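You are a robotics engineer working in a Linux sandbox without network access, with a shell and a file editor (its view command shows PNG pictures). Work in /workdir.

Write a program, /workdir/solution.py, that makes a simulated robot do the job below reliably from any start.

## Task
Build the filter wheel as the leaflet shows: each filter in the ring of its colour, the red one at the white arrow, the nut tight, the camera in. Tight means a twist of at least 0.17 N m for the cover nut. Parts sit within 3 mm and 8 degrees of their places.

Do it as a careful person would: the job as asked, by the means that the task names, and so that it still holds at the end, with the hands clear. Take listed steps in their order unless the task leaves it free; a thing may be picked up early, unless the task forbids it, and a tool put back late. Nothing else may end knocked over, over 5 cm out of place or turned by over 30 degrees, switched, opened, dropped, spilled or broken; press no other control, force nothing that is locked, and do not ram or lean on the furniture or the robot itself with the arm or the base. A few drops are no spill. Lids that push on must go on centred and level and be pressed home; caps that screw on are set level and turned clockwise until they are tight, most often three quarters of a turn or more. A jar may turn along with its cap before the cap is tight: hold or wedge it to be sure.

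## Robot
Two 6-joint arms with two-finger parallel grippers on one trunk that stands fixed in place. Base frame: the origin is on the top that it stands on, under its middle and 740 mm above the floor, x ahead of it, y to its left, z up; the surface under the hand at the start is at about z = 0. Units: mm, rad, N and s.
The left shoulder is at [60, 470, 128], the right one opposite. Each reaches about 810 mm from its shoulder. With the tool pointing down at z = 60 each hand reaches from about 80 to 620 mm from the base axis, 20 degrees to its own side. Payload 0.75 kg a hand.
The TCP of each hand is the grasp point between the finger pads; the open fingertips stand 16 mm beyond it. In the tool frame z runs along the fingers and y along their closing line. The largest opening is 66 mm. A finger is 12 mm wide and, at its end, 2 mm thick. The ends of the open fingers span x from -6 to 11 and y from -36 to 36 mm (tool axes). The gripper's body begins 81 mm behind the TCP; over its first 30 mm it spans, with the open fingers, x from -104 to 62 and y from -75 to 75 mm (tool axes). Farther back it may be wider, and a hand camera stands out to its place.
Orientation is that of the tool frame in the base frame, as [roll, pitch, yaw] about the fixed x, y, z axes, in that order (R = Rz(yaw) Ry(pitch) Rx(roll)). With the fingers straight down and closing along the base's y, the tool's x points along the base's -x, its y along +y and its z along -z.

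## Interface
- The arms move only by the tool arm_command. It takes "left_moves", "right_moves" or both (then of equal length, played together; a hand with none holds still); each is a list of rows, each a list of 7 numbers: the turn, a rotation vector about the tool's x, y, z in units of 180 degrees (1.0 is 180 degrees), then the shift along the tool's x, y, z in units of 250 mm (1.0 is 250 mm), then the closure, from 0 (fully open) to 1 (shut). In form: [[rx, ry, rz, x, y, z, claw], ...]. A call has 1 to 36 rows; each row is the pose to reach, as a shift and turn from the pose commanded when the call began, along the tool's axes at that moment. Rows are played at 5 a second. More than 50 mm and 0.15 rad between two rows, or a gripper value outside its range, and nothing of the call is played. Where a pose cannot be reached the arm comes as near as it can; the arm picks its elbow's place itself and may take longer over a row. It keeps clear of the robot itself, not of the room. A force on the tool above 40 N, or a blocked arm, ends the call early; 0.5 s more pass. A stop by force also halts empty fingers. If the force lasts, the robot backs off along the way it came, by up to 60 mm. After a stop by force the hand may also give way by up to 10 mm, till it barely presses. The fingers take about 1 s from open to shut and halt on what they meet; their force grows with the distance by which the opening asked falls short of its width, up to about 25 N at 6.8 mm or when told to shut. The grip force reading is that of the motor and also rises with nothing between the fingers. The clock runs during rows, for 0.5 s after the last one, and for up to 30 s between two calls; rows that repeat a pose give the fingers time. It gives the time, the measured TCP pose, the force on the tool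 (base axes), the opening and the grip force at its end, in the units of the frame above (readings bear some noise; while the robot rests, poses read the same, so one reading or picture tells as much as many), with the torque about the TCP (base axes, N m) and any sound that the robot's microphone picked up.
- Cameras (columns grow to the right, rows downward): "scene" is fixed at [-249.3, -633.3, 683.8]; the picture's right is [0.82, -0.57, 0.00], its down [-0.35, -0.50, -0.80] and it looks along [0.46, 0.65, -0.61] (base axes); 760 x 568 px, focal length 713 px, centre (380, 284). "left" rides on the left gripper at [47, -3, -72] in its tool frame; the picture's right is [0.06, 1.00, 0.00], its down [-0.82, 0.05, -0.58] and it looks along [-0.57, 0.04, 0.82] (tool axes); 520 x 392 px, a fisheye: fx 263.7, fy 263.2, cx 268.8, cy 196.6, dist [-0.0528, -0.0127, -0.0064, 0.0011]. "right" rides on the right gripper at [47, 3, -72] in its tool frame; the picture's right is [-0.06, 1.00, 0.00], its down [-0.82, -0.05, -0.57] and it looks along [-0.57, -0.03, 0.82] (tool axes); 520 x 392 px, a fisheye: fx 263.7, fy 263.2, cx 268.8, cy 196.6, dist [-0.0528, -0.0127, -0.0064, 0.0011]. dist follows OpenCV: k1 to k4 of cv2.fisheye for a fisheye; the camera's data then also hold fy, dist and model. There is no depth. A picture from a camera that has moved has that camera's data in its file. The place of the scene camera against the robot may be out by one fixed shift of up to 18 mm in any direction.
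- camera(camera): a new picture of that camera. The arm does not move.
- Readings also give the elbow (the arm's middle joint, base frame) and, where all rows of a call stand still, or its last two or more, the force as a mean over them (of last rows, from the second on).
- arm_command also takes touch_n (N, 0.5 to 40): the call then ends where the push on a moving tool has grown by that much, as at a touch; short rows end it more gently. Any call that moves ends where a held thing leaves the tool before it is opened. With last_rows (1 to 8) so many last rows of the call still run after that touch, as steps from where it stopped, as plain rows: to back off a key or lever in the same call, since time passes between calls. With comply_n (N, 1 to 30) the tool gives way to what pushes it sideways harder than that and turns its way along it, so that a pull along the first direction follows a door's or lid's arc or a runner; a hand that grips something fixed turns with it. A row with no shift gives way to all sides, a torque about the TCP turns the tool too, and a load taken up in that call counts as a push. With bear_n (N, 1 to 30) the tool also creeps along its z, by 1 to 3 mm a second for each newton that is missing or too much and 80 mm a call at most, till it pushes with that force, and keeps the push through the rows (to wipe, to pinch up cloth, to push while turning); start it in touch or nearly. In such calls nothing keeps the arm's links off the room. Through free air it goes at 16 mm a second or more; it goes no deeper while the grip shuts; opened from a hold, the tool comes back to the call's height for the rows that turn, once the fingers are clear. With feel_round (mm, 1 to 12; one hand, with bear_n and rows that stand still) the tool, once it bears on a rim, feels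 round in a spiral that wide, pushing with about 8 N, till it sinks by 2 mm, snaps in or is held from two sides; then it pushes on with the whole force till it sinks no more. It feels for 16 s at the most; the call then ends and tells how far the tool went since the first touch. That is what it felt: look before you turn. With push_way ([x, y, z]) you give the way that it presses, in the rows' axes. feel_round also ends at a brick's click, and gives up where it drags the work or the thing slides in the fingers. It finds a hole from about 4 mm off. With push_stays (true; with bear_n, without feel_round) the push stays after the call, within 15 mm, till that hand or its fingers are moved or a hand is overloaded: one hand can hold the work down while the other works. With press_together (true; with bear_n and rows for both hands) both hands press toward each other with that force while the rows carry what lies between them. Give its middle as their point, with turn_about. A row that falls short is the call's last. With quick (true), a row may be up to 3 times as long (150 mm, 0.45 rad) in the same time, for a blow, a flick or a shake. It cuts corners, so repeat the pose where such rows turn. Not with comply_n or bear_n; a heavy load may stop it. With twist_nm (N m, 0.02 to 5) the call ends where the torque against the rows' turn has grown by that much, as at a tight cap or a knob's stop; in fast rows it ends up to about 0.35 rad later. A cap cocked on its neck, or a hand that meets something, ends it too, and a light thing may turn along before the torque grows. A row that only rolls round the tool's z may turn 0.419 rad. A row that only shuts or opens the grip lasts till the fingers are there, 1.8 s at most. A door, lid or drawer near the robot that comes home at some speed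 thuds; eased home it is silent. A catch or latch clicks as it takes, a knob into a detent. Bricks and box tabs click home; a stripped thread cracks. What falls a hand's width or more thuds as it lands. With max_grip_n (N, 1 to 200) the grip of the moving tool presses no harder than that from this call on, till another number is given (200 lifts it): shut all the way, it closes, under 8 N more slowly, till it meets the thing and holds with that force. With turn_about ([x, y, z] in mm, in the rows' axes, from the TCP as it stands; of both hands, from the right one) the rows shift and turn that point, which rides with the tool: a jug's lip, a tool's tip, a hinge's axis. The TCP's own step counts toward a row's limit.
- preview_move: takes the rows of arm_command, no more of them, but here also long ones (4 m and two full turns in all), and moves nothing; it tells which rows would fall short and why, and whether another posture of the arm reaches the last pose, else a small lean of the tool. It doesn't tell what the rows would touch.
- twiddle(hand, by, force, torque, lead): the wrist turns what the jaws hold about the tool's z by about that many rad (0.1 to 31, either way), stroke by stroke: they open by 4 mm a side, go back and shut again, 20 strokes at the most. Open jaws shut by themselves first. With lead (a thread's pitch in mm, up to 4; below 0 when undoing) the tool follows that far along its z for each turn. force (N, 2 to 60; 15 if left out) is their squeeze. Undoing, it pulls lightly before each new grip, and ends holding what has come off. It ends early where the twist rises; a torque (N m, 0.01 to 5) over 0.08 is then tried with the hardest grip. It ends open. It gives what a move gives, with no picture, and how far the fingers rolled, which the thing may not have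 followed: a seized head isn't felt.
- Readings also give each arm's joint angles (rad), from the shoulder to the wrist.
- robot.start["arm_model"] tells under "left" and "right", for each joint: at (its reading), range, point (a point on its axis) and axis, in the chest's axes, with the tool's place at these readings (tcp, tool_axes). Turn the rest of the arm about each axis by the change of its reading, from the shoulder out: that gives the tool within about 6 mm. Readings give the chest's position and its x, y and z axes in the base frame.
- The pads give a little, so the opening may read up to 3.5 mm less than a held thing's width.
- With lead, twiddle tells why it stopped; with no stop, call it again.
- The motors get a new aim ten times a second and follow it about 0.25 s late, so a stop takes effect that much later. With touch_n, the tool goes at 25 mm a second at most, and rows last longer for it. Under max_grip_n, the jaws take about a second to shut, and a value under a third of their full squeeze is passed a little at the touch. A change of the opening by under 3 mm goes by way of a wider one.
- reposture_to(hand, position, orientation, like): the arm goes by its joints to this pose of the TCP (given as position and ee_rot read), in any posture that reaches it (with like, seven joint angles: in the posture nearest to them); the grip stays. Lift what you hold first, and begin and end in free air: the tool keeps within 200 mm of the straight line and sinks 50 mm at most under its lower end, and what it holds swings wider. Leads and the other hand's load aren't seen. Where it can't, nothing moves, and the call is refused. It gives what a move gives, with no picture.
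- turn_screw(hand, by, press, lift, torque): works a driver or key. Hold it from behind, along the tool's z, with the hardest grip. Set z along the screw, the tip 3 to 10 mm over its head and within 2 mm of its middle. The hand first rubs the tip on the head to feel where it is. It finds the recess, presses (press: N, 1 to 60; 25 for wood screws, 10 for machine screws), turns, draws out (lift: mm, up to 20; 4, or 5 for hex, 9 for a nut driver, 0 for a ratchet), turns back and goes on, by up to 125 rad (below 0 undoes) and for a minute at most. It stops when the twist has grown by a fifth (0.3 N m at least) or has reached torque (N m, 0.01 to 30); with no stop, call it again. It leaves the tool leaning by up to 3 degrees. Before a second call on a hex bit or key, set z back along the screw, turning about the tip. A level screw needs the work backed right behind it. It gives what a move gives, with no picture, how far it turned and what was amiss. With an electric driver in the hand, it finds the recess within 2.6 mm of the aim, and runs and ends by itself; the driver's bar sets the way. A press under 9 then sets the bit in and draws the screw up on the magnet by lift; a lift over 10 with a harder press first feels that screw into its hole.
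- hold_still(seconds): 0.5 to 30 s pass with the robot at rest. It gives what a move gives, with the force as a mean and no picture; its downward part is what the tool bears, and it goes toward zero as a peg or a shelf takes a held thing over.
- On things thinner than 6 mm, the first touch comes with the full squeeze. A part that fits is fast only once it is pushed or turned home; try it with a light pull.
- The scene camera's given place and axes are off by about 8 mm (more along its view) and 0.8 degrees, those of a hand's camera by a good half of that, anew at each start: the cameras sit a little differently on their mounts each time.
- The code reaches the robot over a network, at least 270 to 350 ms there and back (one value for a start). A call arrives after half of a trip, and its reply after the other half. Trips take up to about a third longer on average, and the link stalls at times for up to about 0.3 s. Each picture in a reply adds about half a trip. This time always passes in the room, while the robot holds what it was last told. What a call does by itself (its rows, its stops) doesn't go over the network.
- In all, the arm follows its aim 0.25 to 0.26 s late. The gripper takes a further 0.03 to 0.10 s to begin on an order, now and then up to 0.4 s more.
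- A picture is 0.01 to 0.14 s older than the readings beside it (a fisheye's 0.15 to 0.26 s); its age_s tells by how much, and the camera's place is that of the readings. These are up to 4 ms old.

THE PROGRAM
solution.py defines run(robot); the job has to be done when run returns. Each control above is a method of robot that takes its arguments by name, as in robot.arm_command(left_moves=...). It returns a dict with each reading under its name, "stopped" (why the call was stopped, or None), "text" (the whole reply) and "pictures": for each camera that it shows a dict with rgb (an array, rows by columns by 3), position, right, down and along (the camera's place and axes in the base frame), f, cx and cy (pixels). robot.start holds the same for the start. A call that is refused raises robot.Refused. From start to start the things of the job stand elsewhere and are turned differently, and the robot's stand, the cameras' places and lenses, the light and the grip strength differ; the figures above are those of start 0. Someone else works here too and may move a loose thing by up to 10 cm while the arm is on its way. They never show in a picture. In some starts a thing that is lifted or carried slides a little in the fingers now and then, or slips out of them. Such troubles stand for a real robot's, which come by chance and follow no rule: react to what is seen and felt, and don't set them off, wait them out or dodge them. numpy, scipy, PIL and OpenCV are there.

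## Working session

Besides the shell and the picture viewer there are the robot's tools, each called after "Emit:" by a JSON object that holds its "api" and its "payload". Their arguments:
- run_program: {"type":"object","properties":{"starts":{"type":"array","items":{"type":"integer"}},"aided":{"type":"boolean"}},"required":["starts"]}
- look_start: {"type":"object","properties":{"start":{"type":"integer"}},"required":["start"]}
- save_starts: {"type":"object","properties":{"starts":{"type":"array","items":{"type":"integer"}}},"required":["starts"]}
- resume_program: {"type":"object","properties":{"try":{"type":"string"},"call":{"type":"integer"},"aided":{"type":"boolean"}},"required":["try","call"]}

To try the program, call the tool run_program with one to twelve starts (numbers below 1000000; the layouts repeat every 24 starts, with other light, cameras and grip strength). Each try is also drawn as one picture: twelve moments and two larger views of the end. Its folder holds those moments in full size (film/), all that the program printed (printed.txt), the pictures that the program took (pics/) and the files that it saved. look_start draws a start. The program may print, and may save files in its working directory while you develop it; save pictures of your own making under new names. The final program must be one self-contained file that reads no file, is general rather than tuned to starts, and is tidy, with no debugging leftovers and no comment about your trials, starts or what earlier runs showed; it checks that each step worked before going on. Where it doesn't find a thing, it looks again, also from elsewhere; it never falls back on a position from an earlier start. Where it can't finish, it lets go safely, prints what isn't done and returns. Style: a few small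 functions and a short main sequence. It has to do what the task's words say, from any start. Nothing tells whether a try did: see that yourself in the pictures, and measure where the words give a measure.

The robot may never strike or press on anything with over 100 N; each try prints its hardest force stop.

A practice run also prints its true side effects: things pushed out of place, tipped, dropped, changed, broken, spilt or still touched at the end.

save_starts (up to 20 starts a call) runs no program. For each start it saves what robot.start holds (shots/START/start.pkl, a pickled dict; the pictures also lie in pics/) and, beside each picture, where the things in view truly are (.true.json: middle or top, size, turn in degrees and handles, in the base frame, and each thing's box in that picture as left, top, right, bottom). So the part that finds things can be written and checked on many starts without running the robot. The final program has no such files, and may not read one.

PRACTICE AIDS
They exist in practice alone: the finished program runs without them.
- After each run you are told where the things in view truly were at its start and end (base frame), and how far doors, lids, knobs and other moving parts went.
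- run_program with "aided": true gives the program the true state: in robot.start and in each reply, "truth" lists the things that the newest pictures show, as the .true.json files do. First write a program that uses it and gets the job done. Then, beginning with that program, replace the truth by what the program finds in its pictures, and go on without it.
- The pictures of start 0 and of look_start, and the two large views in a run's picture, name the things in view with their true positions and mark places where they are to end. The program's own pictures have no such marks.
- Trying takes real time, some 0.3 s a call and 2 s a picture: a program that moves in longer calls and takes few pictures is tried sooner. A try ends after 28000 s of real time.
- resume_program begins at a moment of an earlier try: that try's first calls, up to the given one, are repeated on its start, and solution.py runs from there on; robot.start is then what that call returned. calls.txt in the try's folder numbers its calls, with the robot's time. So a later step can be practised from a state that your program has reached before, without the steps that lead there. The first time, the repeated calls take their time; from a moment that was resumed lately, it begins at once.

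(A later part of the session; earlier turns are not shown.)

```bash
cd /workdir && cat src/60_plan.py src/70_look.py
```

```text
# ---------------------------------------------------------------- planning

SPINS = np.arange(24) * np.pi / 12
WALL = 640  # to the left of the board's middle


@functools.cache
def hand_points(opening):
    """Points on the fingers, the gripper's body, its camera and the wrist, in the tool frame."""
    blades = [[x, side * (opening / 2 + y), TIP - back] for back in [*range(0, 20, 4), *range(20, 75, 8)] for side in (1, -1)
              for x in np.linspace(-2 - 0.37 * back, 8.5 + 0.2 * back, 4) for y in (back / 10, np.interp(back, [0, 42, 50], [2, 22, 45]))]
    return np.vstack([blades, [*itertools.product(np.linspace(-104, 62, 8), np.linspace(-75, 75, 7), (-81, -111))],
                      [*itertools.product((45, 65, 78), (-22, 0, 22), (-64,))], [*itertools.product((-45, 45), (-45, 45), (-160, -200, -240))]])


def grip_pose(part, spin, lean):
    """The tool's pose in the part's frame when it pinches the part's axis."""
    axes = turn(Z * spin) @ turn(Y * lean) @ DOWN
    pinch = np.array([0 if part.name == "nut" and not lean else 3, 0, TIP - 5.5 * np.sin(lean) ** 2])
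    height = part.grip[1] + 5 * abs(np.sin(lean)) if abs(lean) < 1.2 else part.core + 0.3 * part.height * np.cos(lean)
    return frame(height * Z - axes @ pinch, axes)


def gaze(arm, place, roll, lean, side, offset):
    """The pose that has the place at this offset in the tool frame; roll and leans count from the arm's own bearing."""
    axes = turn(Z * heading(place - arm.pivots[1])) @ turn([side * arm.sign, -lean, 0]) @ turn(Z * roll * arm.sign) @ DOWN
    return frame(place - axes @ offset, axes)


def lookout(arm, bearing=0.0, roll=0.0):
    """A pose high over the table on a circle round the shoulder."""
    place = arm.pivots[1] * [1, 1, 0] + turn(Z * bearing * arm.sign) @ [310, 0, 230]
    return frame(place, turn(Z * (bearing + roll) * arm.sign) @ turn(Y * 0.25) @ DOWN)


class Bench:
    """The arms, the parts and what else stands in the way."""
    ground = grid_of(TABLE + [[-200], [200]], 4, 0)

    def __init__(self, robot):
        self.arms, self.parts = [Arm(robot, "left"), Arm(robot, "right")], all_parts()
        self.housing, self.board, self.clutter = self.parts["housing"], None, None
        self.twists, self.failures, self.dice, self.refused = [], 0, np.random.default_rng(0), robot.Refused

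    def map_clutter(self, views):
        """Notes what stands behind the board: a wide thing rises away from the robot, as the leaflet does; any other is a box."""
        taken = (fuse(views, "clutter", self.ground)[0] > 0.7) & (self.ground[..., 0] > self.board[0, 3] + 105)
        for part in self.parts.values():
            if part.pose is not None:
                taken &= np.linalg.norm((self.ground - part.middle())[..., :2], axis=-1) > max(part.radius, part.height / 2)
        taken = ndimage.binary_fill_holes(ndimage.binary_closing(ndimage.binary_opening(taken, np.ones((2, 2))), np.ones((2, 2))))
        boxes = ndimage.binary_opening(taken, np.ones((12, 12)))
        sheets = ndimage.binary_dilation(ndimage.binary_opening(boxes, np.ones((5, 40))), iterations=12, mask=taken)
        run = 4 * np.cumsum(np.maximum.accumulate(sheets), 0)
        heights = np.where(run > 0, np.minimum(2 * run, 270), 70 * boxes)
        outside, nearest = ndimage.distance_transform_edt(heights == 0, 4, return_indices=True)
        self.clutter = np.float32([heights[tuple(nearest)], np.maximum(ndimage.distance_transform_edt(heights, 4) - 4, 0) - outside + 2])

    def intrusion(self, points):
        """How deep each point lies in something, or below zero how far it is from the nearest thing."""
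        cells = (points[:, :2] - self.ground[0, 0, :2]).T / 4
        height, inset = (ndimage.map_coordinates(layer, cells, order=1, mode="nearest") for layer in self.clutter)
        x, y, z = carry(inverse(self.board), points).T
        depths = [np.minimum(0.45 * (height - points[:, 2]), inset + 0.05 * z), np.min([100 - abs(x), 360 - abs(y), -z], 0), -BOARD - z, y - WALL]
        solids = [(np.eye(4), [(0, 52, 110), (0, 35, 900)])] + [(frame(arm.pivots[1] * [1, 1, 0]), [(0, 80, 150), (0, 105, 20)]) for arm in self.arms]
        for pose, bulk in solids + [(part.pose, part.bulk) for part in self.parts.values() if part.pose is not None]:
            x, y, z = carry(inverse(pose), points).T
            depths += [np.minimum(radius - np.hypot(x - middle, y), height / 2 - abs(z - height / 2)) for middle, radius, height in bulk]
        return np.max(depths, 0)

    def crowding(self, pose, opening):
        """By how much the hand comes nearer to something than it should."""
        points = hand_points(opening)
        return (self.intrusion(carry(pose, points)) + np.minimum(2 + 0.1 * (TIP - points[:, 2]), 12)).max()

    def cost(self, arm, pose, opening=WIDEST):
        """How awkward a pose is: crowded, leaning, far off or near the joints' limits. From 30 on it is not to be used.
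        After failures it may be closer, and some chance is added so that the next try goes another way."""
        crowding, wrist = self.crowding(pose, opening) - self.failures, carry(pose, -WRIST * Z) + 25 * Z - arm.pivots[1]
        cost = (5 * max(crowding, 0) + 0.2 * max(crowding + 6, 0) + 2 * (1 + pose[2, 2]) + 2 * self.failures * self.dice.random()
                + np.interp(arm.elbow_room(shifted(pose, 30 * Z)), [12, 22, 45], [30, 5, 0])
                + np.interp(np.linalg.norm(wrist), [550, 585, 602, 612], [0, 2, 10, 30]) + max(170 - np.hypot(*wrist[:2]), 0) / 2)
        joints = arm.solve(pose) if cost < 30 else None
        if joints is None:
            return max(cost, 30) + 70
        margin = min(abs(joints[4]) - 0.2, *(joints - arm.limits[:, 0]), *(arm.limits[:, 1] - joints))
        return cost + 200 * max(0.2 - margin, 0) + 0.15 * joints[5] ** 2 + joints[3] ** 2

    def easiest(self, arm, poses, opening=WIDEST):
        return min(poses, key=lambda pose: self.cost(arm, pose, opening))

    def grips(self, arm, part, place, leans):
        """Grips with their costs, by how they suit both where the part lies and the place it goes to; the best first."""
        options = []
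        for lean in {*leans, *np.negative(leans)}:
            grips = [grip_pose(part, spin, lean) for spin in SPINS]
            takes, puts = (np.array([self.cost(arm, pose @ grip, part.grip[0] + 12) for grip in grips]) for pose in (part.pose, place))
            options += zip(takes + (puts.min() if part.round else puts) + np.interp(lean, [-0.5, 0, 0.5], [2, 0, 5]), grips)
        return sorted(options, key=lambda option: option[0])

    def plan(self, arm, part):
        """A grip and where to go with it: the part's seat (None), else a free place to stand it on, else one to lay it on."""
        ways = [(None, [0] if part.name == "nut" else [0, 0.15, 0.3, 0.45], 45),
                (self.free_place(arm, part), [*np.arange(0, 0.6, 0.16), *np.arange(0.64, 1.15, 0.08)], 70),
                (self.free_place(arm, part, lying=True), [1.57, 1.75, 1.9, 2.05, 2.2, 2.36], 70)]
        for place, leans, limit in ways[self.hides_wheel(part):]:
            for cost, grip in self.grips(arm, part, self.seat(part) if place is None else place, leans):
                if cost > limit: LOG("cost", cost); break  #D
                if cost < limit and arm.reaches(part.pose @ grip, part.grip[0] + 12):
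                    LOG("cost", cost, "lean", np.degrees(np.pi - tilt(grip)), None if place is None else place[:3, 3])  #D
                    return grip, place
                LOG("  short", cost, "lean", np.degrees(np.pi - tilt(grip)))  #D
        raise Trouble(f"there is no room to grip the {part.name} part")

    def hides_wheel(self, part):
        """Whether the part is a wide one that lies loose on the wheel."""
        loose = part.handled and not (part.placed or part.round or part.pose is None)
        return bool(loose and np.hypot(*(part.middle() - self.housing.middle())[:2]) < part.radius + self.housing.radius)

    def free_place(self, arm, part, lying=False):
        """The part's pose on the roomiest place of the arm's half of the board: upright, or lying across the arm."""
        places = carry(self.board, [[x, y * arm.sign, 0] for x in (-60, -30, 0, 30) for y in range(130, 320, 20)])
        others = [(other.middle(), other.radius) for other in self.parts.values() if other.pose is not None]
        place = max(places, key=lambda place: min(np.linalg.norm(place - middle) - radius for middle, radius in others))
        across = turn(Z * heading(place - arm.pivots[1])) @ turn(X * np.pi / 2)
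        return frame(place + part.radius * Z - part.core * across[:, 2], across) if lying else frame(place)

    def call(self, arm):
        """Parks the other arm and gives this one."""
        for other in self.arms:
            if other is not arm:
                self.park(other)
        return arm

    def park(self, arm):
        if np.linalg.norm(gap(arm.pose, lookout(arm))[:3]) > 40:
            self.travel(arm, lookout(arm))

    def seat(self, part):
        base, offset, _ = SEATS[part.name]
        return self.parts[base].pose @ frame(offset)

    def blocked(self, arm, start, end):
        """Whether the hand or its load would come too near something between two poses."""
        change = gap(end, start)
        for share in np.linspace(0, 1, int(np.linalg.norm(change * [1, 1, 1, 80, 80, 80]) / 12) + 2):
            pose = nudge(start, share * change)
            lowest = carry(pose @ arm.held, arm.load.hull) if arm.load else carry(pose, hand_points(WIDEST)[:64])
            if max(self.crowding(pose, WIDEST) + 3, self.intrusion(lowest).max() + 14) > 0:
                return True
        return False

    def travel(self, arm, pose):
        """Goes up, across and down to a pose, no higher than needed, and by way of the board if the straight way is blocked."""
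        middle = gaze(arm, carry(self.board, [-30, 190 * arm.sign, 0]), 0, 0, 0, 50 * Z)
        for stops, height in itertools.product(([arm.pose, pose], [arm.pose, middle, pose]), range(50, 190, 20)):
            way = [arm.within_reach(shifted(stop, Z * max(0, height - stop[2, 3]))) for stop in stops]
            if not any(self.blocked(arm, *leg) for leg in zip(way, way[1:])):
                break
        else: LOG("no clear way")  #D
        if len(way) > 2: LOG("detour", height)  #D
        for stop in way:
            if min(np.linalg.norm(gap(stop, other) * [1, 1, 1, 100, 100, 100]) for other in (arm.pose, pose)) > 5:
                arm.move(stop, rest=0)
        arm.move(arm.within_reach(pose), step=25)


# ---------------------------------------------------------------- looking

SWEEP = [(0.15, -1.57), (-0.25, -1.57), (-0.7, -1.57), (-1.15, -1.57), (-1.6, -1.57), (-1.4, 1.57), (-0.95, 1.57), (-0.5, 1.57), (-0.08, 1.57)]
GAZES = [(0, 0.3, 0, 190), (1, 0.5, -0.2, 130), (2, 0.2, 0.2, 120), (0, 0.1, 0, 115), (-2, 0.2, -0.2, 120), (-1, 0.5, 0.2, 130), (0, 0.3, 0, 120)]
MIDDLE = np.array([[120, -200], [400, 220]])
SURE, LIKELY = 0.5, 0.36


def look_from(arm, poses):
    views = []
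    for pose in poses:
        arm.move(pose)
        views.append(arm.look())
    return views


def sweep(arm):
    return look_from(arm, [lookout(arm, *stop) for stop in SWEEP])


def mistaken(bench, part, fit):
    """Whether a fit is rather of something else: a part of like size, an empty ring, or the blue window under the red ring."""
    def apart(place):
        return np.hypot(*(place - part.middle(fit.pose))[:2])

    disc, weak = bench.parts["disc"], fit.score < 0.6
    if disc.placed and part.name in FILTERS:
        rings = [colour for colour, centre in RINGS.items() if apart(carry(disc.pose, centre)) < 15]
        if rings and (tilt(fit.pose) > 1 or weak and (part.name, *rings) == ("blue", "red")):
            return True
    others = [other for other in bench.parts.values() if other is not part and other.pose is not None]
    return weak and any(apart(other.middle()) + abs(other.radius - part.radius) < 15 for other in others)


def leads_to(bench, part, views, corners):
    """The poses in which the part may lie on the table or the wheel, the likeliest first."""
    fits = spot(views, part, corners)
    if part.handled and bench.parts[SEATS[part.name][0]].placed:
        seat = bench.seat(part)[:3, 3]
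        fits += [fit for fit in spot(views, part, corners, seat[2]) if np.linalg.norm(fit.pose[:3, 3] - seat) < 160]
    if part.handled and part.name in FILTERS:  # Upside down it shows little colour.
        fits += [fit for fit in spot(views, part, corners, colour="clutter") if tilt(fit.pose) > 2 and fit.score > 0.6]
    least = 0.85 * (LIKELY if part.round else SURE)
    return [fit.pose for fit in sorted(fits, reverse=True) if fit.score > least and not mistaken(bench, part, fit)]


def survey(bench):
    """Looks over the table with both hands, calibrates both arms on the housing and notes where everything is."""
    housing, wide, close, sightings = bench.housing, [], [], []
    bench.arms[1].move(lookout(bench.arms[1], roll=-1.57))
    for arm in bench.arms:
        views = sweep(arm)
        find_fingers(arm, views)
        wide += [(arm, view) for view in views]
        fits = [fit for view in views[2:8] for fit in spot([arm.view(view.picture, view.joints)], housing, MIDDLE)]
        if not fits or max(fits).score < LIKELY:
            raise Trouble("the housing is nowhere to be seen")
        place = max(fits).pose[:3, 3] * [1, 1, 0] + BOARD * Z
        for view in look_from(arm, [gaze(arm, place, *angles, distance * Z) for *angles, distance in GAZES]):
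            close.append((arm, view))
            sightings += [(arm, view, fit) for fit in spot([view], housing, around(place, 45))[:1] if fit.score > 0.62]
        arm.move(shifted(arm.pose, 60 * Z), rest=0)
        arm.move(lookout(arm), rest=0)
    housing.pose = calibrate(bench.arms, sightings)
    close = [(arm, arm.view(view.picture, view.joints)) for arm, view in close]
    sightings = [(arm, view, Fit([view], housing.shape, housing.pose, housing.spread)) for arm, view in close]
    LOG("sightings", *["%.2f" % sighting[2].score for sighting in sightings])  #D
    bench.board = housing.pose = calibrate(bench.arms, [sighting for sighting in sightings if sighting[2].score > 0.42])
    housing.placed, bench.arms[0].wall = True, bench.board[1, 3] + WALL
    views = [arm.view(view.picture, view.joints) for arm, view in wide]
    for part in (bench.parts[name] for name in ORDER):
        part.leads = leads_to(bench, part, views, TABLE)
        part.pose = part.leads.pop(0) if part.leads else None
        LOG("lead", part.name, *[ERR(bench, part, pose) for pose in [part.pose] + part.leads if pose is not None])  #D
    bench.map_clutter(views)


def inspect(bench, arm, place, distance):
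    """Two views of a place from different sides."""
    views = []
    for rolls, offset in (((-0.6, 0, 0.6), [-30, 0, distance + 28]), ((-2, -1.2, 1.2, 2), [3, 0, distance])):
        for back in (0, 40, 80, 130):
            pose = bench.easiest(arm, [gaze(arm, place, roll, lean, side, offset + back * Z) for roll in rolls
                                       for lean in (0, 0.3, -0.25, -0.5) for side in (0, 0.3, -0.3)])
            if bench.crowding(arm.within_reach(pose), WIDEST) < 0:
                break
        bench.travel(arm, pose)
        views.append(arm.look())
    return views


def find(bench, part):
    """Looks closely where the part is thought to be; failing that, around there and then over the whole table.
    Gives the arm that found it and that arm's views of it."""
    leads, sweeps = [part.pose] * (part.pose is not None) + part.leads, list(bench.arms)
    part.leads, last = [], part.pose
    for _ in range(7):
        while sweeps and not leads:
            arm = bench.call(sweeps.pop(-1 if part.name in ORDER[-3:] else 0))
            bench.travel(arm, lookout(arm))
            leads = leads_to(bench, part, sweep(arm), TABLE)[:3]
        if not leads:
            break
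        part.pose = leads.pop(0)
        place = part.middle()
        arm = bench.call(min(bench.arms, key=lambda arm: np.linalg.norm(arm.pivots[1] - place)))
        views = inspect(bench, arm, place, 75 + max(part.radius, part.height) / 2)
        poses = [pose for view in views[::-1] for pose in leads_to(bench, part, [view], around(place, 130))[:2]]
        near = [pose for pose in poses if np.linalg.norm(part.middle(pose) - place) < 35]
        fit = max(polish(views, part, pose) for pose in near + [part.pose])
        if part.handled and not (part.round or part.placed):
            fit = max(fit, rummage(views, part, fit.pose if fit.score > LIKELY else part.pose, bench.dice))
        LOG("find", part.name, place, "%.2f" % fit.score, ERR(bench, part, fit.pose), len(near), *["| " + ERR(bench, part, pose) for pose in poses])  #D
        for view in views: SHOT("find", view, part, fit)  #D
        trusting = bench.failures not in (2, 3)  # A weak match that has led nowhere may be something else.
        if fit.score > (0.39 if trusting and near and part.round else SURE if trusting and near or part.placed else 0.6):
            part.pose = fit.pose
            return arm, views
        leads = [pose for pose in poses if np.linalg.norm(part.middle(pose) - place) > 35][:1] + leads
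    part.pose = last
    raise Trouble(f"the {part.name} part is nowhere to be seen")


def check_grip(arm):
    """Looks how the held part sits in the fingers now. Gives the view, with that part left out."""
    part, view = arm.load, arm.look()
    base, view.pose = view.pose, arm.mount
    fit = max(Fit([view], part.outline, arm.held, np.array([2.5, 0.4, 2.5, 0.02, 0.12, 0.05]), search) for search in (2.5, 7))
    SHOT("hand", view, part, fit)  #D
    LOG("in hand", part.name, "%.2f" % fit.score, gap(fit.pose, arm.held) * [1, 1, 1, 57, 57, 57], "open", arm.opening)  #D
    seen_well = tilt(arm.held) > 2.5  # The fingers hide most of a part that is held aslant.
    if fit.score < 0.25 * seen_well or abs(arm.opening - part.grip[0] + 1) > 3:
        raise Trouble(f"the {part.name} part is not properly in the fingers")
    arm.held = fit.pose
    view.hide(carry(arm.held, part.hull), 3)
    view.pose = base
    return view


def refit(bench, views, names):
    """Fits those of the named parts that are on the wheel, from the top down, each hiding what lies behind it. Gives their scores."""
    scores = {}
    for part in (bench.parts[name] for name in names if bench.parts[name].placed):
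        fit = Fit(views, part.shape, part.pose, part.spread * [0.4, 0.4, 0.4, 0.5, 0.5, 0.3], 2.5)
        if fit.score < 0.62:
            others = [bench.seat(part)] if part.round else [turned(part, part.pose, Z * spin) for spin in (0.2, -0.2, 0.4, -0.4)]
            wide = max(Fit(views, part.shape, pose, part.spread, 10) for pose in [part.pose, *others])
            fit = wide if wide.score > max(fit.score + 0.1, LIKELY) else fit
        for view in views: SHOT("refit", view, part, fit)  #D
        LOG("  refit", part.name, "%.2f" % fit.score, gap(fit.pose, part.pose) * [1, 1, 1, 57, 57, 57])  #D
        scores[part.name] = fit.score
        if fit.score > 0.28:
            part.pose = fit.pose
        for view in views:
            view.hide(carry(part.pose, part.hull), 2)
    return scores


def review(bench, arm):
    """Looks at the wheel, follows it if it has moved, and notes which of the parts in sight sit as they should."""
    cover, nut = bench.parts["cover"], bench.parts["nut"]
    names = ("camera", "nut", "cover") if cover.placed else (*FILTERS, "disc", "housing")
    base = cover if cover.placed else bench.housing
    scores = refit(bench, inspect(bench, arm, base.middle(), 115), names)
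    if scores[base.name] < SURE:
        before, views = base.pose, find(bench, base)[1]
        change = gap(base.pose, before) * [1, 1, 0, 0, 0, 1]
        for part in bench.parts.values():
            if part.placed and part is not base:
                part.pose = nudge(before, change) @ inverse(before) @ part.pose
        scores = refit(bench, views, names)
    for part in (bench.parts[name] for name in scores if name != "housing"):
        miss = inverse(bench.seat(part)) @ part.pose
        aside, spin = np.hypot(*miss[:2, 3]), abs(heading(miss[:3, 0])) * (not part.round)
        LOG("  review", part.name, miss[:3, 3], "tilt", np.degrees(tilt(miss)), "yaw", np.degrees(spin), TRUE(part.name))  #D
        if not (part.seated and part in (cover, nut)):
            slop = 3 if part is cover else 1
            seen = scores[part.name] > LIKELY or part.name == "disc"  # The filters hide most of the disc.
            part.placed = seen and aside < 8 and miss[2, 3] > -7
            part.seated = part.placed and part is not nut and aside < 2.5 * slop and spin < 0.04 * slop and miss[2, 3] < 2.5 and tilt(miss) < 0.1
            if not part.seated: LOG("  UNSEATED", part.name, part.placed)  #D
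    if cover.seated:
        bench.housing.pose = cover.pose @ frame(-SEATS["cover"][1])
    LOG("  housing", TRUE("housing"))  #D
```

```bash
cd /workdir && cat src/80_work.py; cat dbg.py; cat mem.py
```

```text
# ---------------------------------------------------------------- handling

TAPS = [np.zeros(6)] * 2 + [np.r_[radius * turn(Z * 2.4 * k)[:, 0], 0, 0, 0.008 * radius * (-1) ** k]
                            for k, radius in enumerate([1, 1, 1, 1.5, 1.5, 2, 2, 2])]
THREAD, PRESS = 6.3, 6
TIGHT, DRAG = 0.17, 0.09  # N m; the wrist reads up to DRAG more than the nut gets


def grasp(bench, arm, part, grip, views):
    """Closes the fingers on the part, looking once more that it is still there."""
    bench.travel(arm, part.pose @ grip @ frame(-(35 + part.height / 2) * Z))
    views = [*views, arm.look()]
    fit, last = (Fit(some, part.shape, part.pose, part.spread, 3) for some in (views, views[-1:]))
    LOG("hover %.2f %.2f" % (fit.score, last.score), ERR(bench, part, fit.pose)); SHOT("hover", views[-1], part, last)  #D
    if last.score < 0.3 or np.linalg.norm(part.middle(last.pose) - part.middle(fit.pose)) > 5:
        raise Trouble(f"the {part.name} part is no longer where it was")
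    level = part.round and tilt(fit.pose) < 0.1
    part.pose = frame(part.middle(fit.pose) - part.core * Z, levelled(fit.pose)[:3, :3]) if level else fit.pose
    tool = part.pose @ grip
    arm.grip(part.grip[0] + 12)
    above = arm.within_reach(tool @ frame(-(15 + part.height / 3) * Z))
    arm.move(above, step=10)
    arm.settle(above, within=1.2)
    arm.move(tool, step=4, touch_n=15)
    arm.settle(tool, within=0.6)
    LOG("at grip", gap(arm.pose, tool) * [1, 1, 1, 57, 57, 57])  #D
    if np.linalg.norm(gap(arm.pose, tool)[:3]) > 5:
        raise Trouble(f"the hand does not get to the {part.name} part")
    close(arm, part, inverse(arm.pose) @ part.pose)


def close(arm, part, held):
    arm.grip(0)
    part.handled = True
    arm.load, arm.held, part.pose = part, shifted(held, -Y * carry(held, part.grip[1] * Z)[1]), None
    check_grip(arm)


def release(arm):
    """Opens the fingers and draws them back."""
    part, arm.load = arm.load, None
    if part:
        part.pose = arm.pose @ arm.held
        if arm.opening < 8 and not part.placed:
            part.pose[2, 3] = BOARD
        arm.grip(part.grip[0] + 12)
    arm.move(arm.within_reach(arm.pose @ frame(-45 * Z)), step=10, rest=0)
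    arm.grip(WIDEST)


def height_over(arm, seat):
    return gap(arm.pose @ arm.held, seat)[2]


def lower(arm, seat):
    """Feeds the held part down towards the seat till it bears. Gives the height that is left."""
    aimed = height = height_over(arm, seat)
    while aimed > -14 and height - aimed < (1.5 if arm.force[2] > 6 else 6):
        keep, aimed = 0.6 if height - aimed < 2 else 1, aimed - 3
        arm.creep(shifted(seat, aimed * Z) @ inverse(arm.held), arm.held[:3, 3], keep)
        height = height_over(arm, seat)
        if aimed < 14 or height - aimed > 1.5: LOG("    down", aimed, gap(arm.pose @ arm.held, seat) * [1, 1, 1, 57, 57, 57], arm.force)  #D
    return height


def lift(arm, height):
    arm.move(arm.within_reach(shifted(arm.pose, height * Z)), step=8, rest=0)


def carry_over(bench, arm, seat, height):
    """Takes the held part to this height over the seat. Gives the turn about its axis that suits the arm best."""
    spins = [frame(axes=turn(Z * spin)) for spin in (SPINS if arm.load.round else [0])]
    spin = min(spins, key=lambda spin: bench.cost(arm, seat @ spin @ inverse(arm.held), arm.load.grip[0] + 12))
    bench.travel(arm, shifted(seat, height * Z) @ spin @ inverse(arm.held))
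    return spin


def set_down(bench, arm, place):
    """Stands the held part on a free place."""
    lift(arm, 25 + SEATS[arm.load.name][2] * arm.load.placed)
    arm.load.placed = False
    place = place @ carry_over(bench, arm, place, 30)
    with contextlib.suppress(Trouble):
        check_grip(arm)
    arm.move(shifted(place, 8 * Z) @ inverse(arm.held), step=8)
    lower(arm, place)
    release(arm)


def insert(bench, arm, part):
    """Brings the held part onto its seat. Where it catches, lifts it a little, looks again and tries close by."""
    (base, _, entry), seat = SEATS[part.name], bench.seat(part)
    spin = frame(axes=levelled(inverse(seat) @ arm.pose @ arm.held)[:3, :3]) if part.round else np.eye(4)
    height = min(height_over(arm, seat), entry) if part.placed else entry
    if not part.placed:
        lift(arm, 25)
        check_grip(arm)
        spin = carry_over(bench, arm, seat, entry + 20)
    for count, tap in enumerate(TAPS):
        view = check_grip(arm)
        if part.round:
            refit(bench, [view], [name for name in (*FILTERS * (base == "disc"), "nut", base) if name != part.name])
        seat = nudge(bench.seat(part) @ spin, tap)
        above = shifted(seat, (height + 3.5) * Z) @ inverse(arm.held)
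        arm.move(above, step=5)
        arm.settle(above, arm.held[:3, 3], 0.5)
        LOG("over seat", gap(arm.pose @ arm.held, seat) * [1, 1, 1, 57, 57, 57], TRUE(part.name), TRUE(base))  #D
        height = lower(arm, seat)
        if not part.round and 3 < height < entry - 4:
            arm.send([np.zeros(6)] * 3, bear_n=6, feel_round=3, push_way=(-arm.pose[2, :3]).tolist())
            arm.goal, height = arm.joints, height_over(arm, seat)
            LOG("felt", gap(arm.pose @ arm.held, seat) * [1, 1, 1, 57, 57, 57], arm.force)  #D
        if -4 < height < {"nut": THREAD + 2.3, "camera": 2.3}.get(part.name, 1.6 + 0.1 * count):
            part.placed = True
            return
        arm.move(shifted(arm.pose, 8 * Z), step=4)
    raise Trouble(f"the {part.name} part does not go onto its seat")


def stroke(arm):
    """Turns the held nut clockwise as far as the wrist allows, and in a few short steps once it stiffens.
    Pressing on it keeps the wheel from turning along. Gives the greatest twist."""
    stiff, most = 0, 0
    while (room := 2.9 - arm.wound) > 0.08 and stiff < 5 and most < TIGHT + DRAG + 0.06 and arm.opening > 21.5:
        options = {} if stiff else {"twist_nm": 0.12}
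        stopped = arm.roll(min(room, 0.09 if stiff else 1.5), 0.05 if stiff else 0.13, bear_n=PRESS, **options)
        stiff, most = stiff + 1 if stopped or arm.twist > 0.16 else 0, max(most, arm.twist * (not stopped))
        LOG("  turned %.2f twist %.2f" % (arm.wound, arm.twist), arm.force, arm.opening, arm.reply[arm.side + "_grip_force"], stopped and stopped[:60])  #D
        if not stopped and most > max(TIGHT + DRAG, arm.twist + 0.04):
            break
    arm.send([[0, 0, 0, 0, 0, -np.clip(arm.force[2] / 1.4, 0, 7)]])
    return most


def regrip(bench, arm, nut):
    """Opens the fingers, turns the wrist back and grips the nut again on its axis."""
    nut.pose, arm.load = arm.pose @ arm.held, None
    arm.grip(nut.grip[0] + 12)
    while arm.wound > -2.65:
        arm.roll(-min(arm.wound + 2.8, 2.9), 0.35)
    view = arm.look()
    fit = Fit([view], nut.shape, nut.pose, np.array([3, 3, 2, 0.01, 0.01, 1]), 4)
    if fit.score < 0.22:
        raise Trouble("the nut is not under the hand")
    tool = frame(carry(fit.pose, (nut.grip[1] + TIP) * Z), swing(arm.pose[:3, 2], -bench.seat(nut)[:3, 2]) @ arm.pose[:3, :3])
    LOG("regrip %.2f" % fit.score, gap(arm.pose, tool) * [1, 1, 1, 57, 57, 57], gap(fit.pose, bench.seat(nut))[2], TRUE("nut"), TRUE("cover")); SHOT("regrip", view, nut, fit)  #D
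    arm.settle(tool, within=0.6)
    close(arm, nut, inverse(arm.pose) @ fit.pose)


def screw(bench, arm, nut):
    """Screws the nut down till it is tight. Where the fingers slip early, a few more strokes draw it on."""
    for count in range(16):
        if count or arm.wound > 2 or np.hypot(*arm.held[:2, 3]) > 2.5 or tilt(arm.held) < np.pi - 0.07:
            regrip(bench, arm, nut)
        before, twist = arm.pose @ arm.held, stroke(arm)
        LOG("stroke %.2f" % twist, height_over(arm, bench.seat(nut)))  #D
        bench.twists += [twist] * int(twist > TIGHT and height_over(arm, bench.seat(nut)) < 3.5)
        nut.seated = max(bench.twists, default=0) > TIGHT + DRAG + 0.012 * max(5 - len(bench.twists), -1)
        if arm.opening < 21.5:
            arm.held = inverse(arm.pose) @ before
            raise Trouble("the nut slips out of the fingers")
        if nut.seated:
            return
    raise Trouble("the nut does not get tight")


def fit_part(bench, part):
    """Takes the part to its seat; one that cannot be gripped for that, or that hides the wheel, is first set down on a better place."""
    arm, views = find(bench, part)
    grip, place = bench.plan(arm, part)
    grasp(bench, arm, part, grip, views)
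    if place is not None:
        return set_down(bench, arm, place)
    if not (part.name == "nut" and part.placed):
        bench.twists = []
        insert(bench, arm, part)
    if part.name == "nut":
        screw(bench, arm, part)
    release(arm)
    review(bench, arm)


def let_go(bench):
    """Empties the hands and parks them; what is still held is put down on the board, unless it is on its seat."""
    for arm in bench.arms:
        with contextlib.suppress(Trouble, bench.refused):
            arm.send([np.zeros(6)])
            if arm.load and arm.opening > 8 and not arm.load.placed:
                set_down(bench, arm, bench.free_place(arm, arm.load, lying=tilt(arm.held) < 1.9))
        with contextlib.suppress(Trouble, bench.refused):
            if arm.closure:
                release(arm)
            bench.park(arm)


def build(bench):
    """Fits the parts in their order, each till it is seen to sit. Gives the names of those that are left."""
    tries, failures, looked, dropped = dict.fromkeys(ORDER, 0), dict.fromkeys(ORDER, 0), True, False
    while (todo := [name for name in ORDER if not bench.parts[name].seated]) and tries[todo[0]] < 9:
        part, bench.failures = bench.parts[todo[0]], min(failures[todo[0]], 4)
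        LOG("=====", todo[0], tries[todo[0]] + 1); SAVE(bench)  #D
        try:
            tries[part.name] += 1
            if dropped and not part.round:
                find(bench, part)
            if not bench.hides_wheel(part) and (not looked or part.name == "cover"):
                review(bench, bench.call(bench.arms[part.name in ORDER[-3:]]))
                looked = True
            if all(bench.parts[name].seated for name in ORDER[:ORDER.index(part.name)]) and not part.seated:
                fit_part(bench, part)
            dropped = False
        except (Trouble, bench.refused) as trouble:
            print(f"Trying again: {trouble}")
            LOG("TROUBLE", trouble)  #D
            failures[part.name] += 1
            dropped = (dropped or any(arm.load for arm in bench.arms)) and not part.placed
            looked = not (part.placed or dropped)
            let_go(bench)
    return todo


def run(robot):
    bench = Bench(robot)
    for _ in range(2):
        try:
            survey(bench)
            break
        except (Trouble, bench.refused) as trouble:
            print(f"Looking again: {trouble}")
    else:
        print("Not done:", ", ".join(ORDER))
        return
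    todo = build(bench)
    let_go(bench)
    print("Not done: " + ", ".join(todo) if todo else "The filter wheel is built.")


import os, pickle, time
np.set_printoptions(suppress=True, precision=1, linewidth=200)
_N = {'housing': 'wheel housing', 'disc': 'filter disc', 'cover': 'wheel cover', 'nut': 'cover nut', 'camera': 'planet camera', **{c: c + ' filter' for c in FILTERS}}
_T, _S, _C = {}, [], [0, 0.0]
_F = open('log.txt', 'w', buffering=1)
def LOG(*a):
    print('%4d %4.0f' % tuple(_C), *[('%.1f' % x if isinstance(x, float) else x) for x in a], file=_F)
def ERR(bench, part, pose):
    c = carry(pose, Z * {'disc': 10.5, 'cover': 15.5, 'housing': 29.5}.get(part.name, part.height / 2))
    t, h = _T.get(_N[part.name]), _T.get('wheel housing')
    s = 'tilt %.1f' % np.degrees(tilt(pose))
    if t is None or h is None: return '%s %s' % (c, s)
    H = bench.housing.pose
    c = carry(frame([264.6, h['centre'][1], 9]) @ inverse(H), c)
    return 'err %s %s/%d' % (c - t['centre'], s, t['tilt'])
def TRUE(name):
    t = _T.get(_N[name]); return t and (t['centre'], t['yaw'], t['tilt'], t['foot_top_z'])
def SHOT(tag, view, part, fit):
    _S.append((_C[0], tag, part.name, view.picture, view.pose, view.clear.copy(), None if fit is None else (fit.pose, fit.score)))
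def SAVE(bench):
    keep = [(a.robot, a.reply) for a in bench.arms], bench.refused, [p.outline for p in bench.parts.values()]
    d = dict(arms=[{k: v for k, v in vars(a).items() if k not in ('robot', 'reply', 'load')} for a in bench.arms], board=bench.board, clutter=bench.clutter,
             parts={n: {k: getattr(p, k) for k in ('pose', 'leads', 'placed', 'seated')} for n, p in bench.parts.items()})
    _K[_C[0]] = pickle.dumps(d); pickle.dump(_K, open('ckpt.pkl', 'wb'))
_P, _K = [], {}
def PLAYED(*a): _P.append((_C[0],) + a)
class _Robot:
    def __init__(self, robot):
        self._r, self.start, self.Refused = robot, robot.start, robot.Refused
        for t in robot.start.get('truth', []): _T[t['name']] = t
    def __getattr__(self, name):
        def call(**k):
            _C[0] += 1
            r = getattr(self._r, name)(**k)
            for t in r.get('truth') or []: _T[t['name']] = t
            _C[1] = r.get('clock', _C[1])
            if r.get('stopped') or name not in ('arm_command', 'camera', 'preview_move') or 'feel_round' in k or 'sound' in r['text'].lower() or 'hear' in r['text'].lower():
                LOG('   >', name, ' '.join(l for l in r['text'].split('\n') if not l.startswith(('left_', 'right_', 'chest', 'clock', 'left joints', 'right joints')))[:500])
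            return r
        return call
_run = run
def run(robot):
    t0 = time.process_time()
    try: _run(_Robot(robot))
    except Exception:
        import traceback; LOG(traceback.format_exc()); print('EXC', traceback.format_exc()[-200:])
    finally:
        LOG('cpu', time.process_time() - t0); pickle.dump(_S, open('shots.pkl', 'wb')); pickle.dump({k: v for k, v in robot.start.items()}, open('start.pkl', 'wb'))
from replay import *
import resource
def rss(t): print(t,resource.getrusage(resource.RUSAGE_SELF).ru_maxrss//1024,'MB','%.0f s'%time.process_time())
rss('imports')
def pics2(d):
    for f in sorted(glob.glob(f'{d}/pics/*.png'),key=lambda f:int(os.path.basename(f).split('_')[0]))[:40]:
        p=json.load(open(f[:-4]+'.json')) ; p['rgb']=np.array(Image.open(f).convert('RGB')); n,side=os.path.basename(f)[:-4].split('_')
        yield int(n),side,p
import replay; replay.pics=pics2
dev.LOG=lambda *a:None; dev.ERR=lambda *a:''; Arm.move=fake_move
f=Fake('runs/035_start80'); f.Refused=KeyError; rss('pics'); b=Bench(f); survey(b); rss('survey')
print([ (n,p.pose[:3,3].round(2)) for n,p in b.parts.items()][:5])
```

```bash
cd /workdir && rm -rf src_035 && cp -r src src_035 && cat ed.py && cat replay.py && cat dev.py && grep -n "" src/*.py | grep -v '#D$' | awk -F: '{l=$0; sub(/^[^:]*:[^:]*:/,"",l); if (length(l)>120) n120++; if (length(l)>130) n130++} END{print n120, n130}'; python3 -c "import pyflakes" ; python3 -c "import black"; python3 -c "import pycodestyle"; python3 --version
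```

```text
def sub(p,a,b):
    p='/workdir/src/'+p; s=open(p).read(); assert s.count(a)==1,(p,a,s.count(a)); open(p,'w').write(s.replace(a,b))
def cut(p,a,b,new):
    p='/workdir/src/'+p; s=open(p).read(); i=s.index(a); j=s.index(b,i) if b else len(s); open(p,'w').write(s[:i]+new+s[j:])
from dev import *
import os, dev
from PIL import Image
def pics(d):
    for f in sorted(glob.glob(f'{d}/pics/*.png'),key=lambda f:int(os.path.basename(f).split('_')[0])):
        p=json.load(open(f[:-4]+'.json')) ; p['rgb']=np.array(Image.open(f).convert('RGB')); n,side=os.path.basename(f)[:-4].split('_')
        yield int(n),side,p
class Fake:
    def __init__(self,d):
        s=int(d.split('start')[1]); self.P=list(pics(d)); self.start=pickle.load(open(f'shots/{s%24}/start.pkl','rb'))
        self.q={k:[p for n,side,p in self.P if side==k and n>0] for k in('left','right')}
        if os.path.exists(f'{d}/start.pkl'): self.start=pickle.load(open(f'{d}/start.pkl','rb'))
    def camera(self,camera): return {'pictures':{camera:self.q[camera].pop(0)}}
def fake_move(self,pose,*a,**k): self.joints=self.solve(pose)
def job(d):
    dev.LOG=lambda *a:None; dev.ERR=lambda *a:''; Arm.move=fake_move; keep={}
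    Bench.map_clutter=lambda self,views: keep.update(v=views); sp=dev.spot
    dev.spot=lambda v,p,c,*a: sp(v,p,c,*a) if p.name=='housing' else []
    b=Bench(Fake(d)); survey(b); s=int(d.split('start')[1]); T=truth(s); dev.spot=sp
    y0=T['housing']['centre'][1] if T['housing'] else 60
    W=frame([264.6,y0,9])@inverse(b.housing.pose)
    return [(v.picture,W@v.pose,v.clear) for v in keep['v']],T
if __name__=='__main__':
    from multiprocessing import Pool
    out=pickle.load(open('wide.pkl','rb')); ds=sys.argv[1:]
    for d,r in zip(ds,Pool(2).map(job,ds)): out[int(d.split('start')[1])]=r
    pickle.dump(out,open('wide.pkl','wb')); print(sorted(out))
import glob,pickle,json,sys,time
for f in sorted(glob.glob('/workdir/src/[1-8]*.py')): exec(compile(open(f).read(),f,'exec'))
np.set_printoptions(suppress=True,precision=2,linewidth=180)
def campose(p):
    return frame(p['position'],Rotation.from_matrix(np.array([p['right'],p['down'],p['along']]).T).as_matrix())
def draw(view,items,sc=2,box=None,txt=''):
    im=(255*(view.rgb[...,::-1]/255.)**0.8).astype(np.uint8); im[~view.clear]=im[~view.clear]//2+40
    im=cv2.resize(im,None,fx=sc,fy=sc,interpolation=cv2.INTER_CUBIC); U=[]
    for shape,pose in items:
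        u=view.project(carry(pose,shape(carry(inverse(pose),view.pose[:3,3]))[:,:3])); U.append(u)
        for a in u: cv2.circle(im,(int((a[0]+.5)*sc*16),int((a[1]+.5)*sc*16)),12,(255,0,255),-1,cv2.LINE_AA,4)
    if np.isscalar(box):
        c=np.clip(np.median(np.vstack(U),0),[box,box],[520-box,392-box]); box=[c[0]-box,c[1]-box,c[0]+box,c[1]+box]
    if box is not None: box=[int(b*sc) for b in box]; im=im[box[1]:box[3],box[0]:box[2]]
    im=np.ascontiguousarray(im[::-1,::-1]); cv2.putText(im,txt,(2,12),0,0.42,(0,255,255),1); return im
def grid(ims,cols,fn='v/a.png'):
    h=max(i.shape[0] for i in ims); w=max(i.shape[1] for i in ims); rows=(len(ims)+cols-1)//cols
    M=np.zeros((rows*h,cols*w,3),np.uint8)
    for k,i in enumerate(ims):
        r,c=divmod(k,cols); M[r*h:r*h+i.shape[0],c*w:c*w+i.shape[1]]=i
    cv2.imwrite(fn,M)
class Rb: pass
def truth(s):
    T={}
    for c in ['scene','left','right']:
        for t in json.load(open(f'/workdir/shots/{s%24}/pics/000_{c}.true.json'))['things']: T.setdefault(t['name'],t)
    N={'housing':'wheel housing','disc':'filter disc','cover':'wheel cover','nut':'cover nut','camera':'planet camera',**{c:c+' filter' for c in FILTERS},'leaflet':'filter wheel leaflet'}
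    return {k:T.get(n) for k,n in N.items()}
SS=[25,27,28,29,31,36,37,39,40,44,46,47]
NAMES={'housing':'wheel housing','disc':'filter disc','cover':'wheel cover','nut':'cover nut','camera':'planet camera',**{c:c+' filter' for c in FILTERS}}
def load(s):
    st,LOG=pickle.load(open(f'/workdir/runs/009_start{s}/log.pkl','rb')); rb=Rb(); rb.start=st; out={}
    for side in('left','right'):
        A=Arm(rb,side); L=[l for l in LOG if l[0]==side]
        find_fingers(A,[A.view(l[2],l[3]) for l in L if l[1]=='survey']); out[side]=(A,L)
    return out
def crop(v,c,half,n=130):
    u=v.project(np.array(c,float)); d=np.linalg.norm(v.pose[:3,3]-c); w=int(2*half*264/d)
    im=cv2.getRectSubPix(np.uint8(v.rgb),(w,w),tuple(map(float,u)))[::-1,::-1,::-1]
    return cv2.resize(im,(n,n),interpolation=cv2.INTER_CUBIC)
62 24
Python 3.13.15Traceback (most recent call last):
  File "<string>", line 1, in <module>
    import pyflakes
ModuleNotFoundError: No module named 'pyflakes'
Traceback (most recent call last):
  File "<string>", line 1, in <module>
    import black
ModuleNotFoundError: No module named 'black'
Traceback (most recent call last):
  File "<string>", line 1, in <module>
    import pycodestyle
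ModuleNotFoundError: No module named 'pycodestyle'
```

```bash
cd /workdir && grep -n "" src/*.py | grep -v '#D$' | awk '{l=$0; sub(/^[^:]*:[^:]*:/,"",l); if (length(l)>120) print length(l) " " substr($0,1,60)}' | sort -rn | head -100; free -m; df -h /workdir | tail -1
```

```text
150 src/60_plan.py:65:        solids = [(np.eye(4), [(0, 52, 110
146 src/70_look.py:4:GAZES = [(0, 0.3, 0, 190), (1, 0.5, -0.2, 1
146 src/60_plan.py:64:        depths = [np.minimum(0.45 * (heigh
146 src/30_shapes.py:119:    parts += [Part(colour, colour, func
145 src/70_look.py:180:            part.seated = part.placed and
144 src/60_plan.py:13:                      [*itertools.product(
143 src/70_look.py:3:SWEEP = [(0.15, -1.57), (-0.25, -1.57), (-0
142 src/50_find.py:44:        best = sorted(views, key=lambda vi
140 src/30_shapes.py:77:    parts = [flanks(np.zeros(3), 18.25, 
140 src/30_shapes.py:76:        return np.vstack([beside(drum(18
139 src/40_arm.py:138:            poses = [self.within_reach(fra
138 src/60_plan.py:11:              for x in np.linspace(-2 - 0.
137 src/60_plan.py:68:            depths += [np.minimum(radius -
137 src/60_plan.py:57:        self.clutter = np.float32([heights
136 src/80_work.py:169:    """Takes the part to its seat; one th
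136 src/50_find.py:110:        return {arm: (row[:6], nudge(tips
136 src/20_view.py:79:        like = np.clip(along / 0.2 - 1.6, 
135 src/60_plan.py:97:            takes, puts = (np.array([self.
135 src/50_find.py:99:    """Finds the joints' offsets and camer
135 src/40_arm.py:12:    return frame(picture["position"], Rotat
134 src/70_look.py:141:    """Fits those of the named parts that
133 src/50_find.py:106:    weights = [np.linalg.inv(np.linalg.ch
133 src/40_arm.py:146:        """A fine move that takes a point 
131 src/40_arm.py:29:        self.zero, self.limits, self.pivots
130 src/60_plan.py:82:                + np.interp(np.linalg.norm
130 src/60_plan.py:51:        taken = ndimage.binary_fill_holes(
130 src/60_plan.py:46:        """Notes what stands behind the bo
130 src/50_find.py:104:    spread = np.array([[0.03, 0.02, 0.02,
130 src/40_arm.py:66:        self.opening, self.force, self.twis
130 src/30_shapes.py:114:    parts = [Part("housing", "not wood"
129 src/70_look.py:146:            others = [bench.seat(part)] i
129 src/60_plan.py:80:        cost = (5 * max(crowding, 0) + 0.2
129 src/50_find.py:59:    fit = max(Fit(views, part.shape, turne
129 src/50_find.py:45:        fits.append(max(Fit(best, part.sha
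128 src/60_plan.py:154:        """Goes up, across and down to a 
128 src/30_shapes.py:19:        corners = np.array([[8.5, 33, 16
128 src/20_view.py:81:            like = np.maximum(like * np.cl
127 src/70_look.py:22:    """Whether a fit is rather of somethin
127 src/40_arm.py:115:        """Plays tool poses as rows, each 
127 src/30_shapes.py:12:FINGER = np.array([[8.5, 0, 16.5], [-2, 
127 src/30_shapes.py:116:             Part("cover", "not wood", 
126 src/80_work.py:145:    tool = frame(carry(fit.pose, (nut.gri
126 src/70_look.py:128:    fit = max(Fit([view], part.outline, a
126 src/60_plan.py:102:        """A grip and where to go with it
126 src/50_find.py:115:            weight @ gap(arm.forward(view
126 src/20_view.py:178:                                      - e
125 src/60_plan.py:10:    blades = [[x, side * (opening / 2 + y)
125 src/40_arm.py:164:        stopped = self.send([[0, 0, at, 0,
125 src/40_arm.py:148:        miss, lever, twist = carry(pose, p
124 src/60_plan.py:98:            options += zip(takes + (puts.m
124 src/60_plan.py:50:                taken &= np.linalg.norm((s
124 src/30_shapes.py:95:        self.hull = np.vstack([circle([x
124 src/20_view.py:170:        widest = max(3, search * views[0]
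123 src/30_shapes.py:2:# Each part's frame has its origin in the
123 src/20_view.py:87:        return steep * cv2.remap(image.ast
122 src/60_plan.py:26:    axes = turn(Z * heading(place - arm.pi
122 src/40_arm.py:31:        self.home = frame(np.add(model["tcp
122 src/30_shapes.py:10:         "camera": ("cover", PORT - 10.7
122 src/20_view.py:32:        wood = (abs(self.tone[..., 0] - 0.
121 src/70_look.py:116:        if fit.score > (0.39 if trusting 
121 src/60_plan.py:93:        """Grips with their costs, by how 
121 src/60_plan.py:118:        return bool(loose and np.hypot(*(
               total        used        free      shared  buff/cache   available
Mem:            3984         372        3097          13         757        3611
Swap:              0           0           0
/dev/vda        252G   12G   70G  15% /
```

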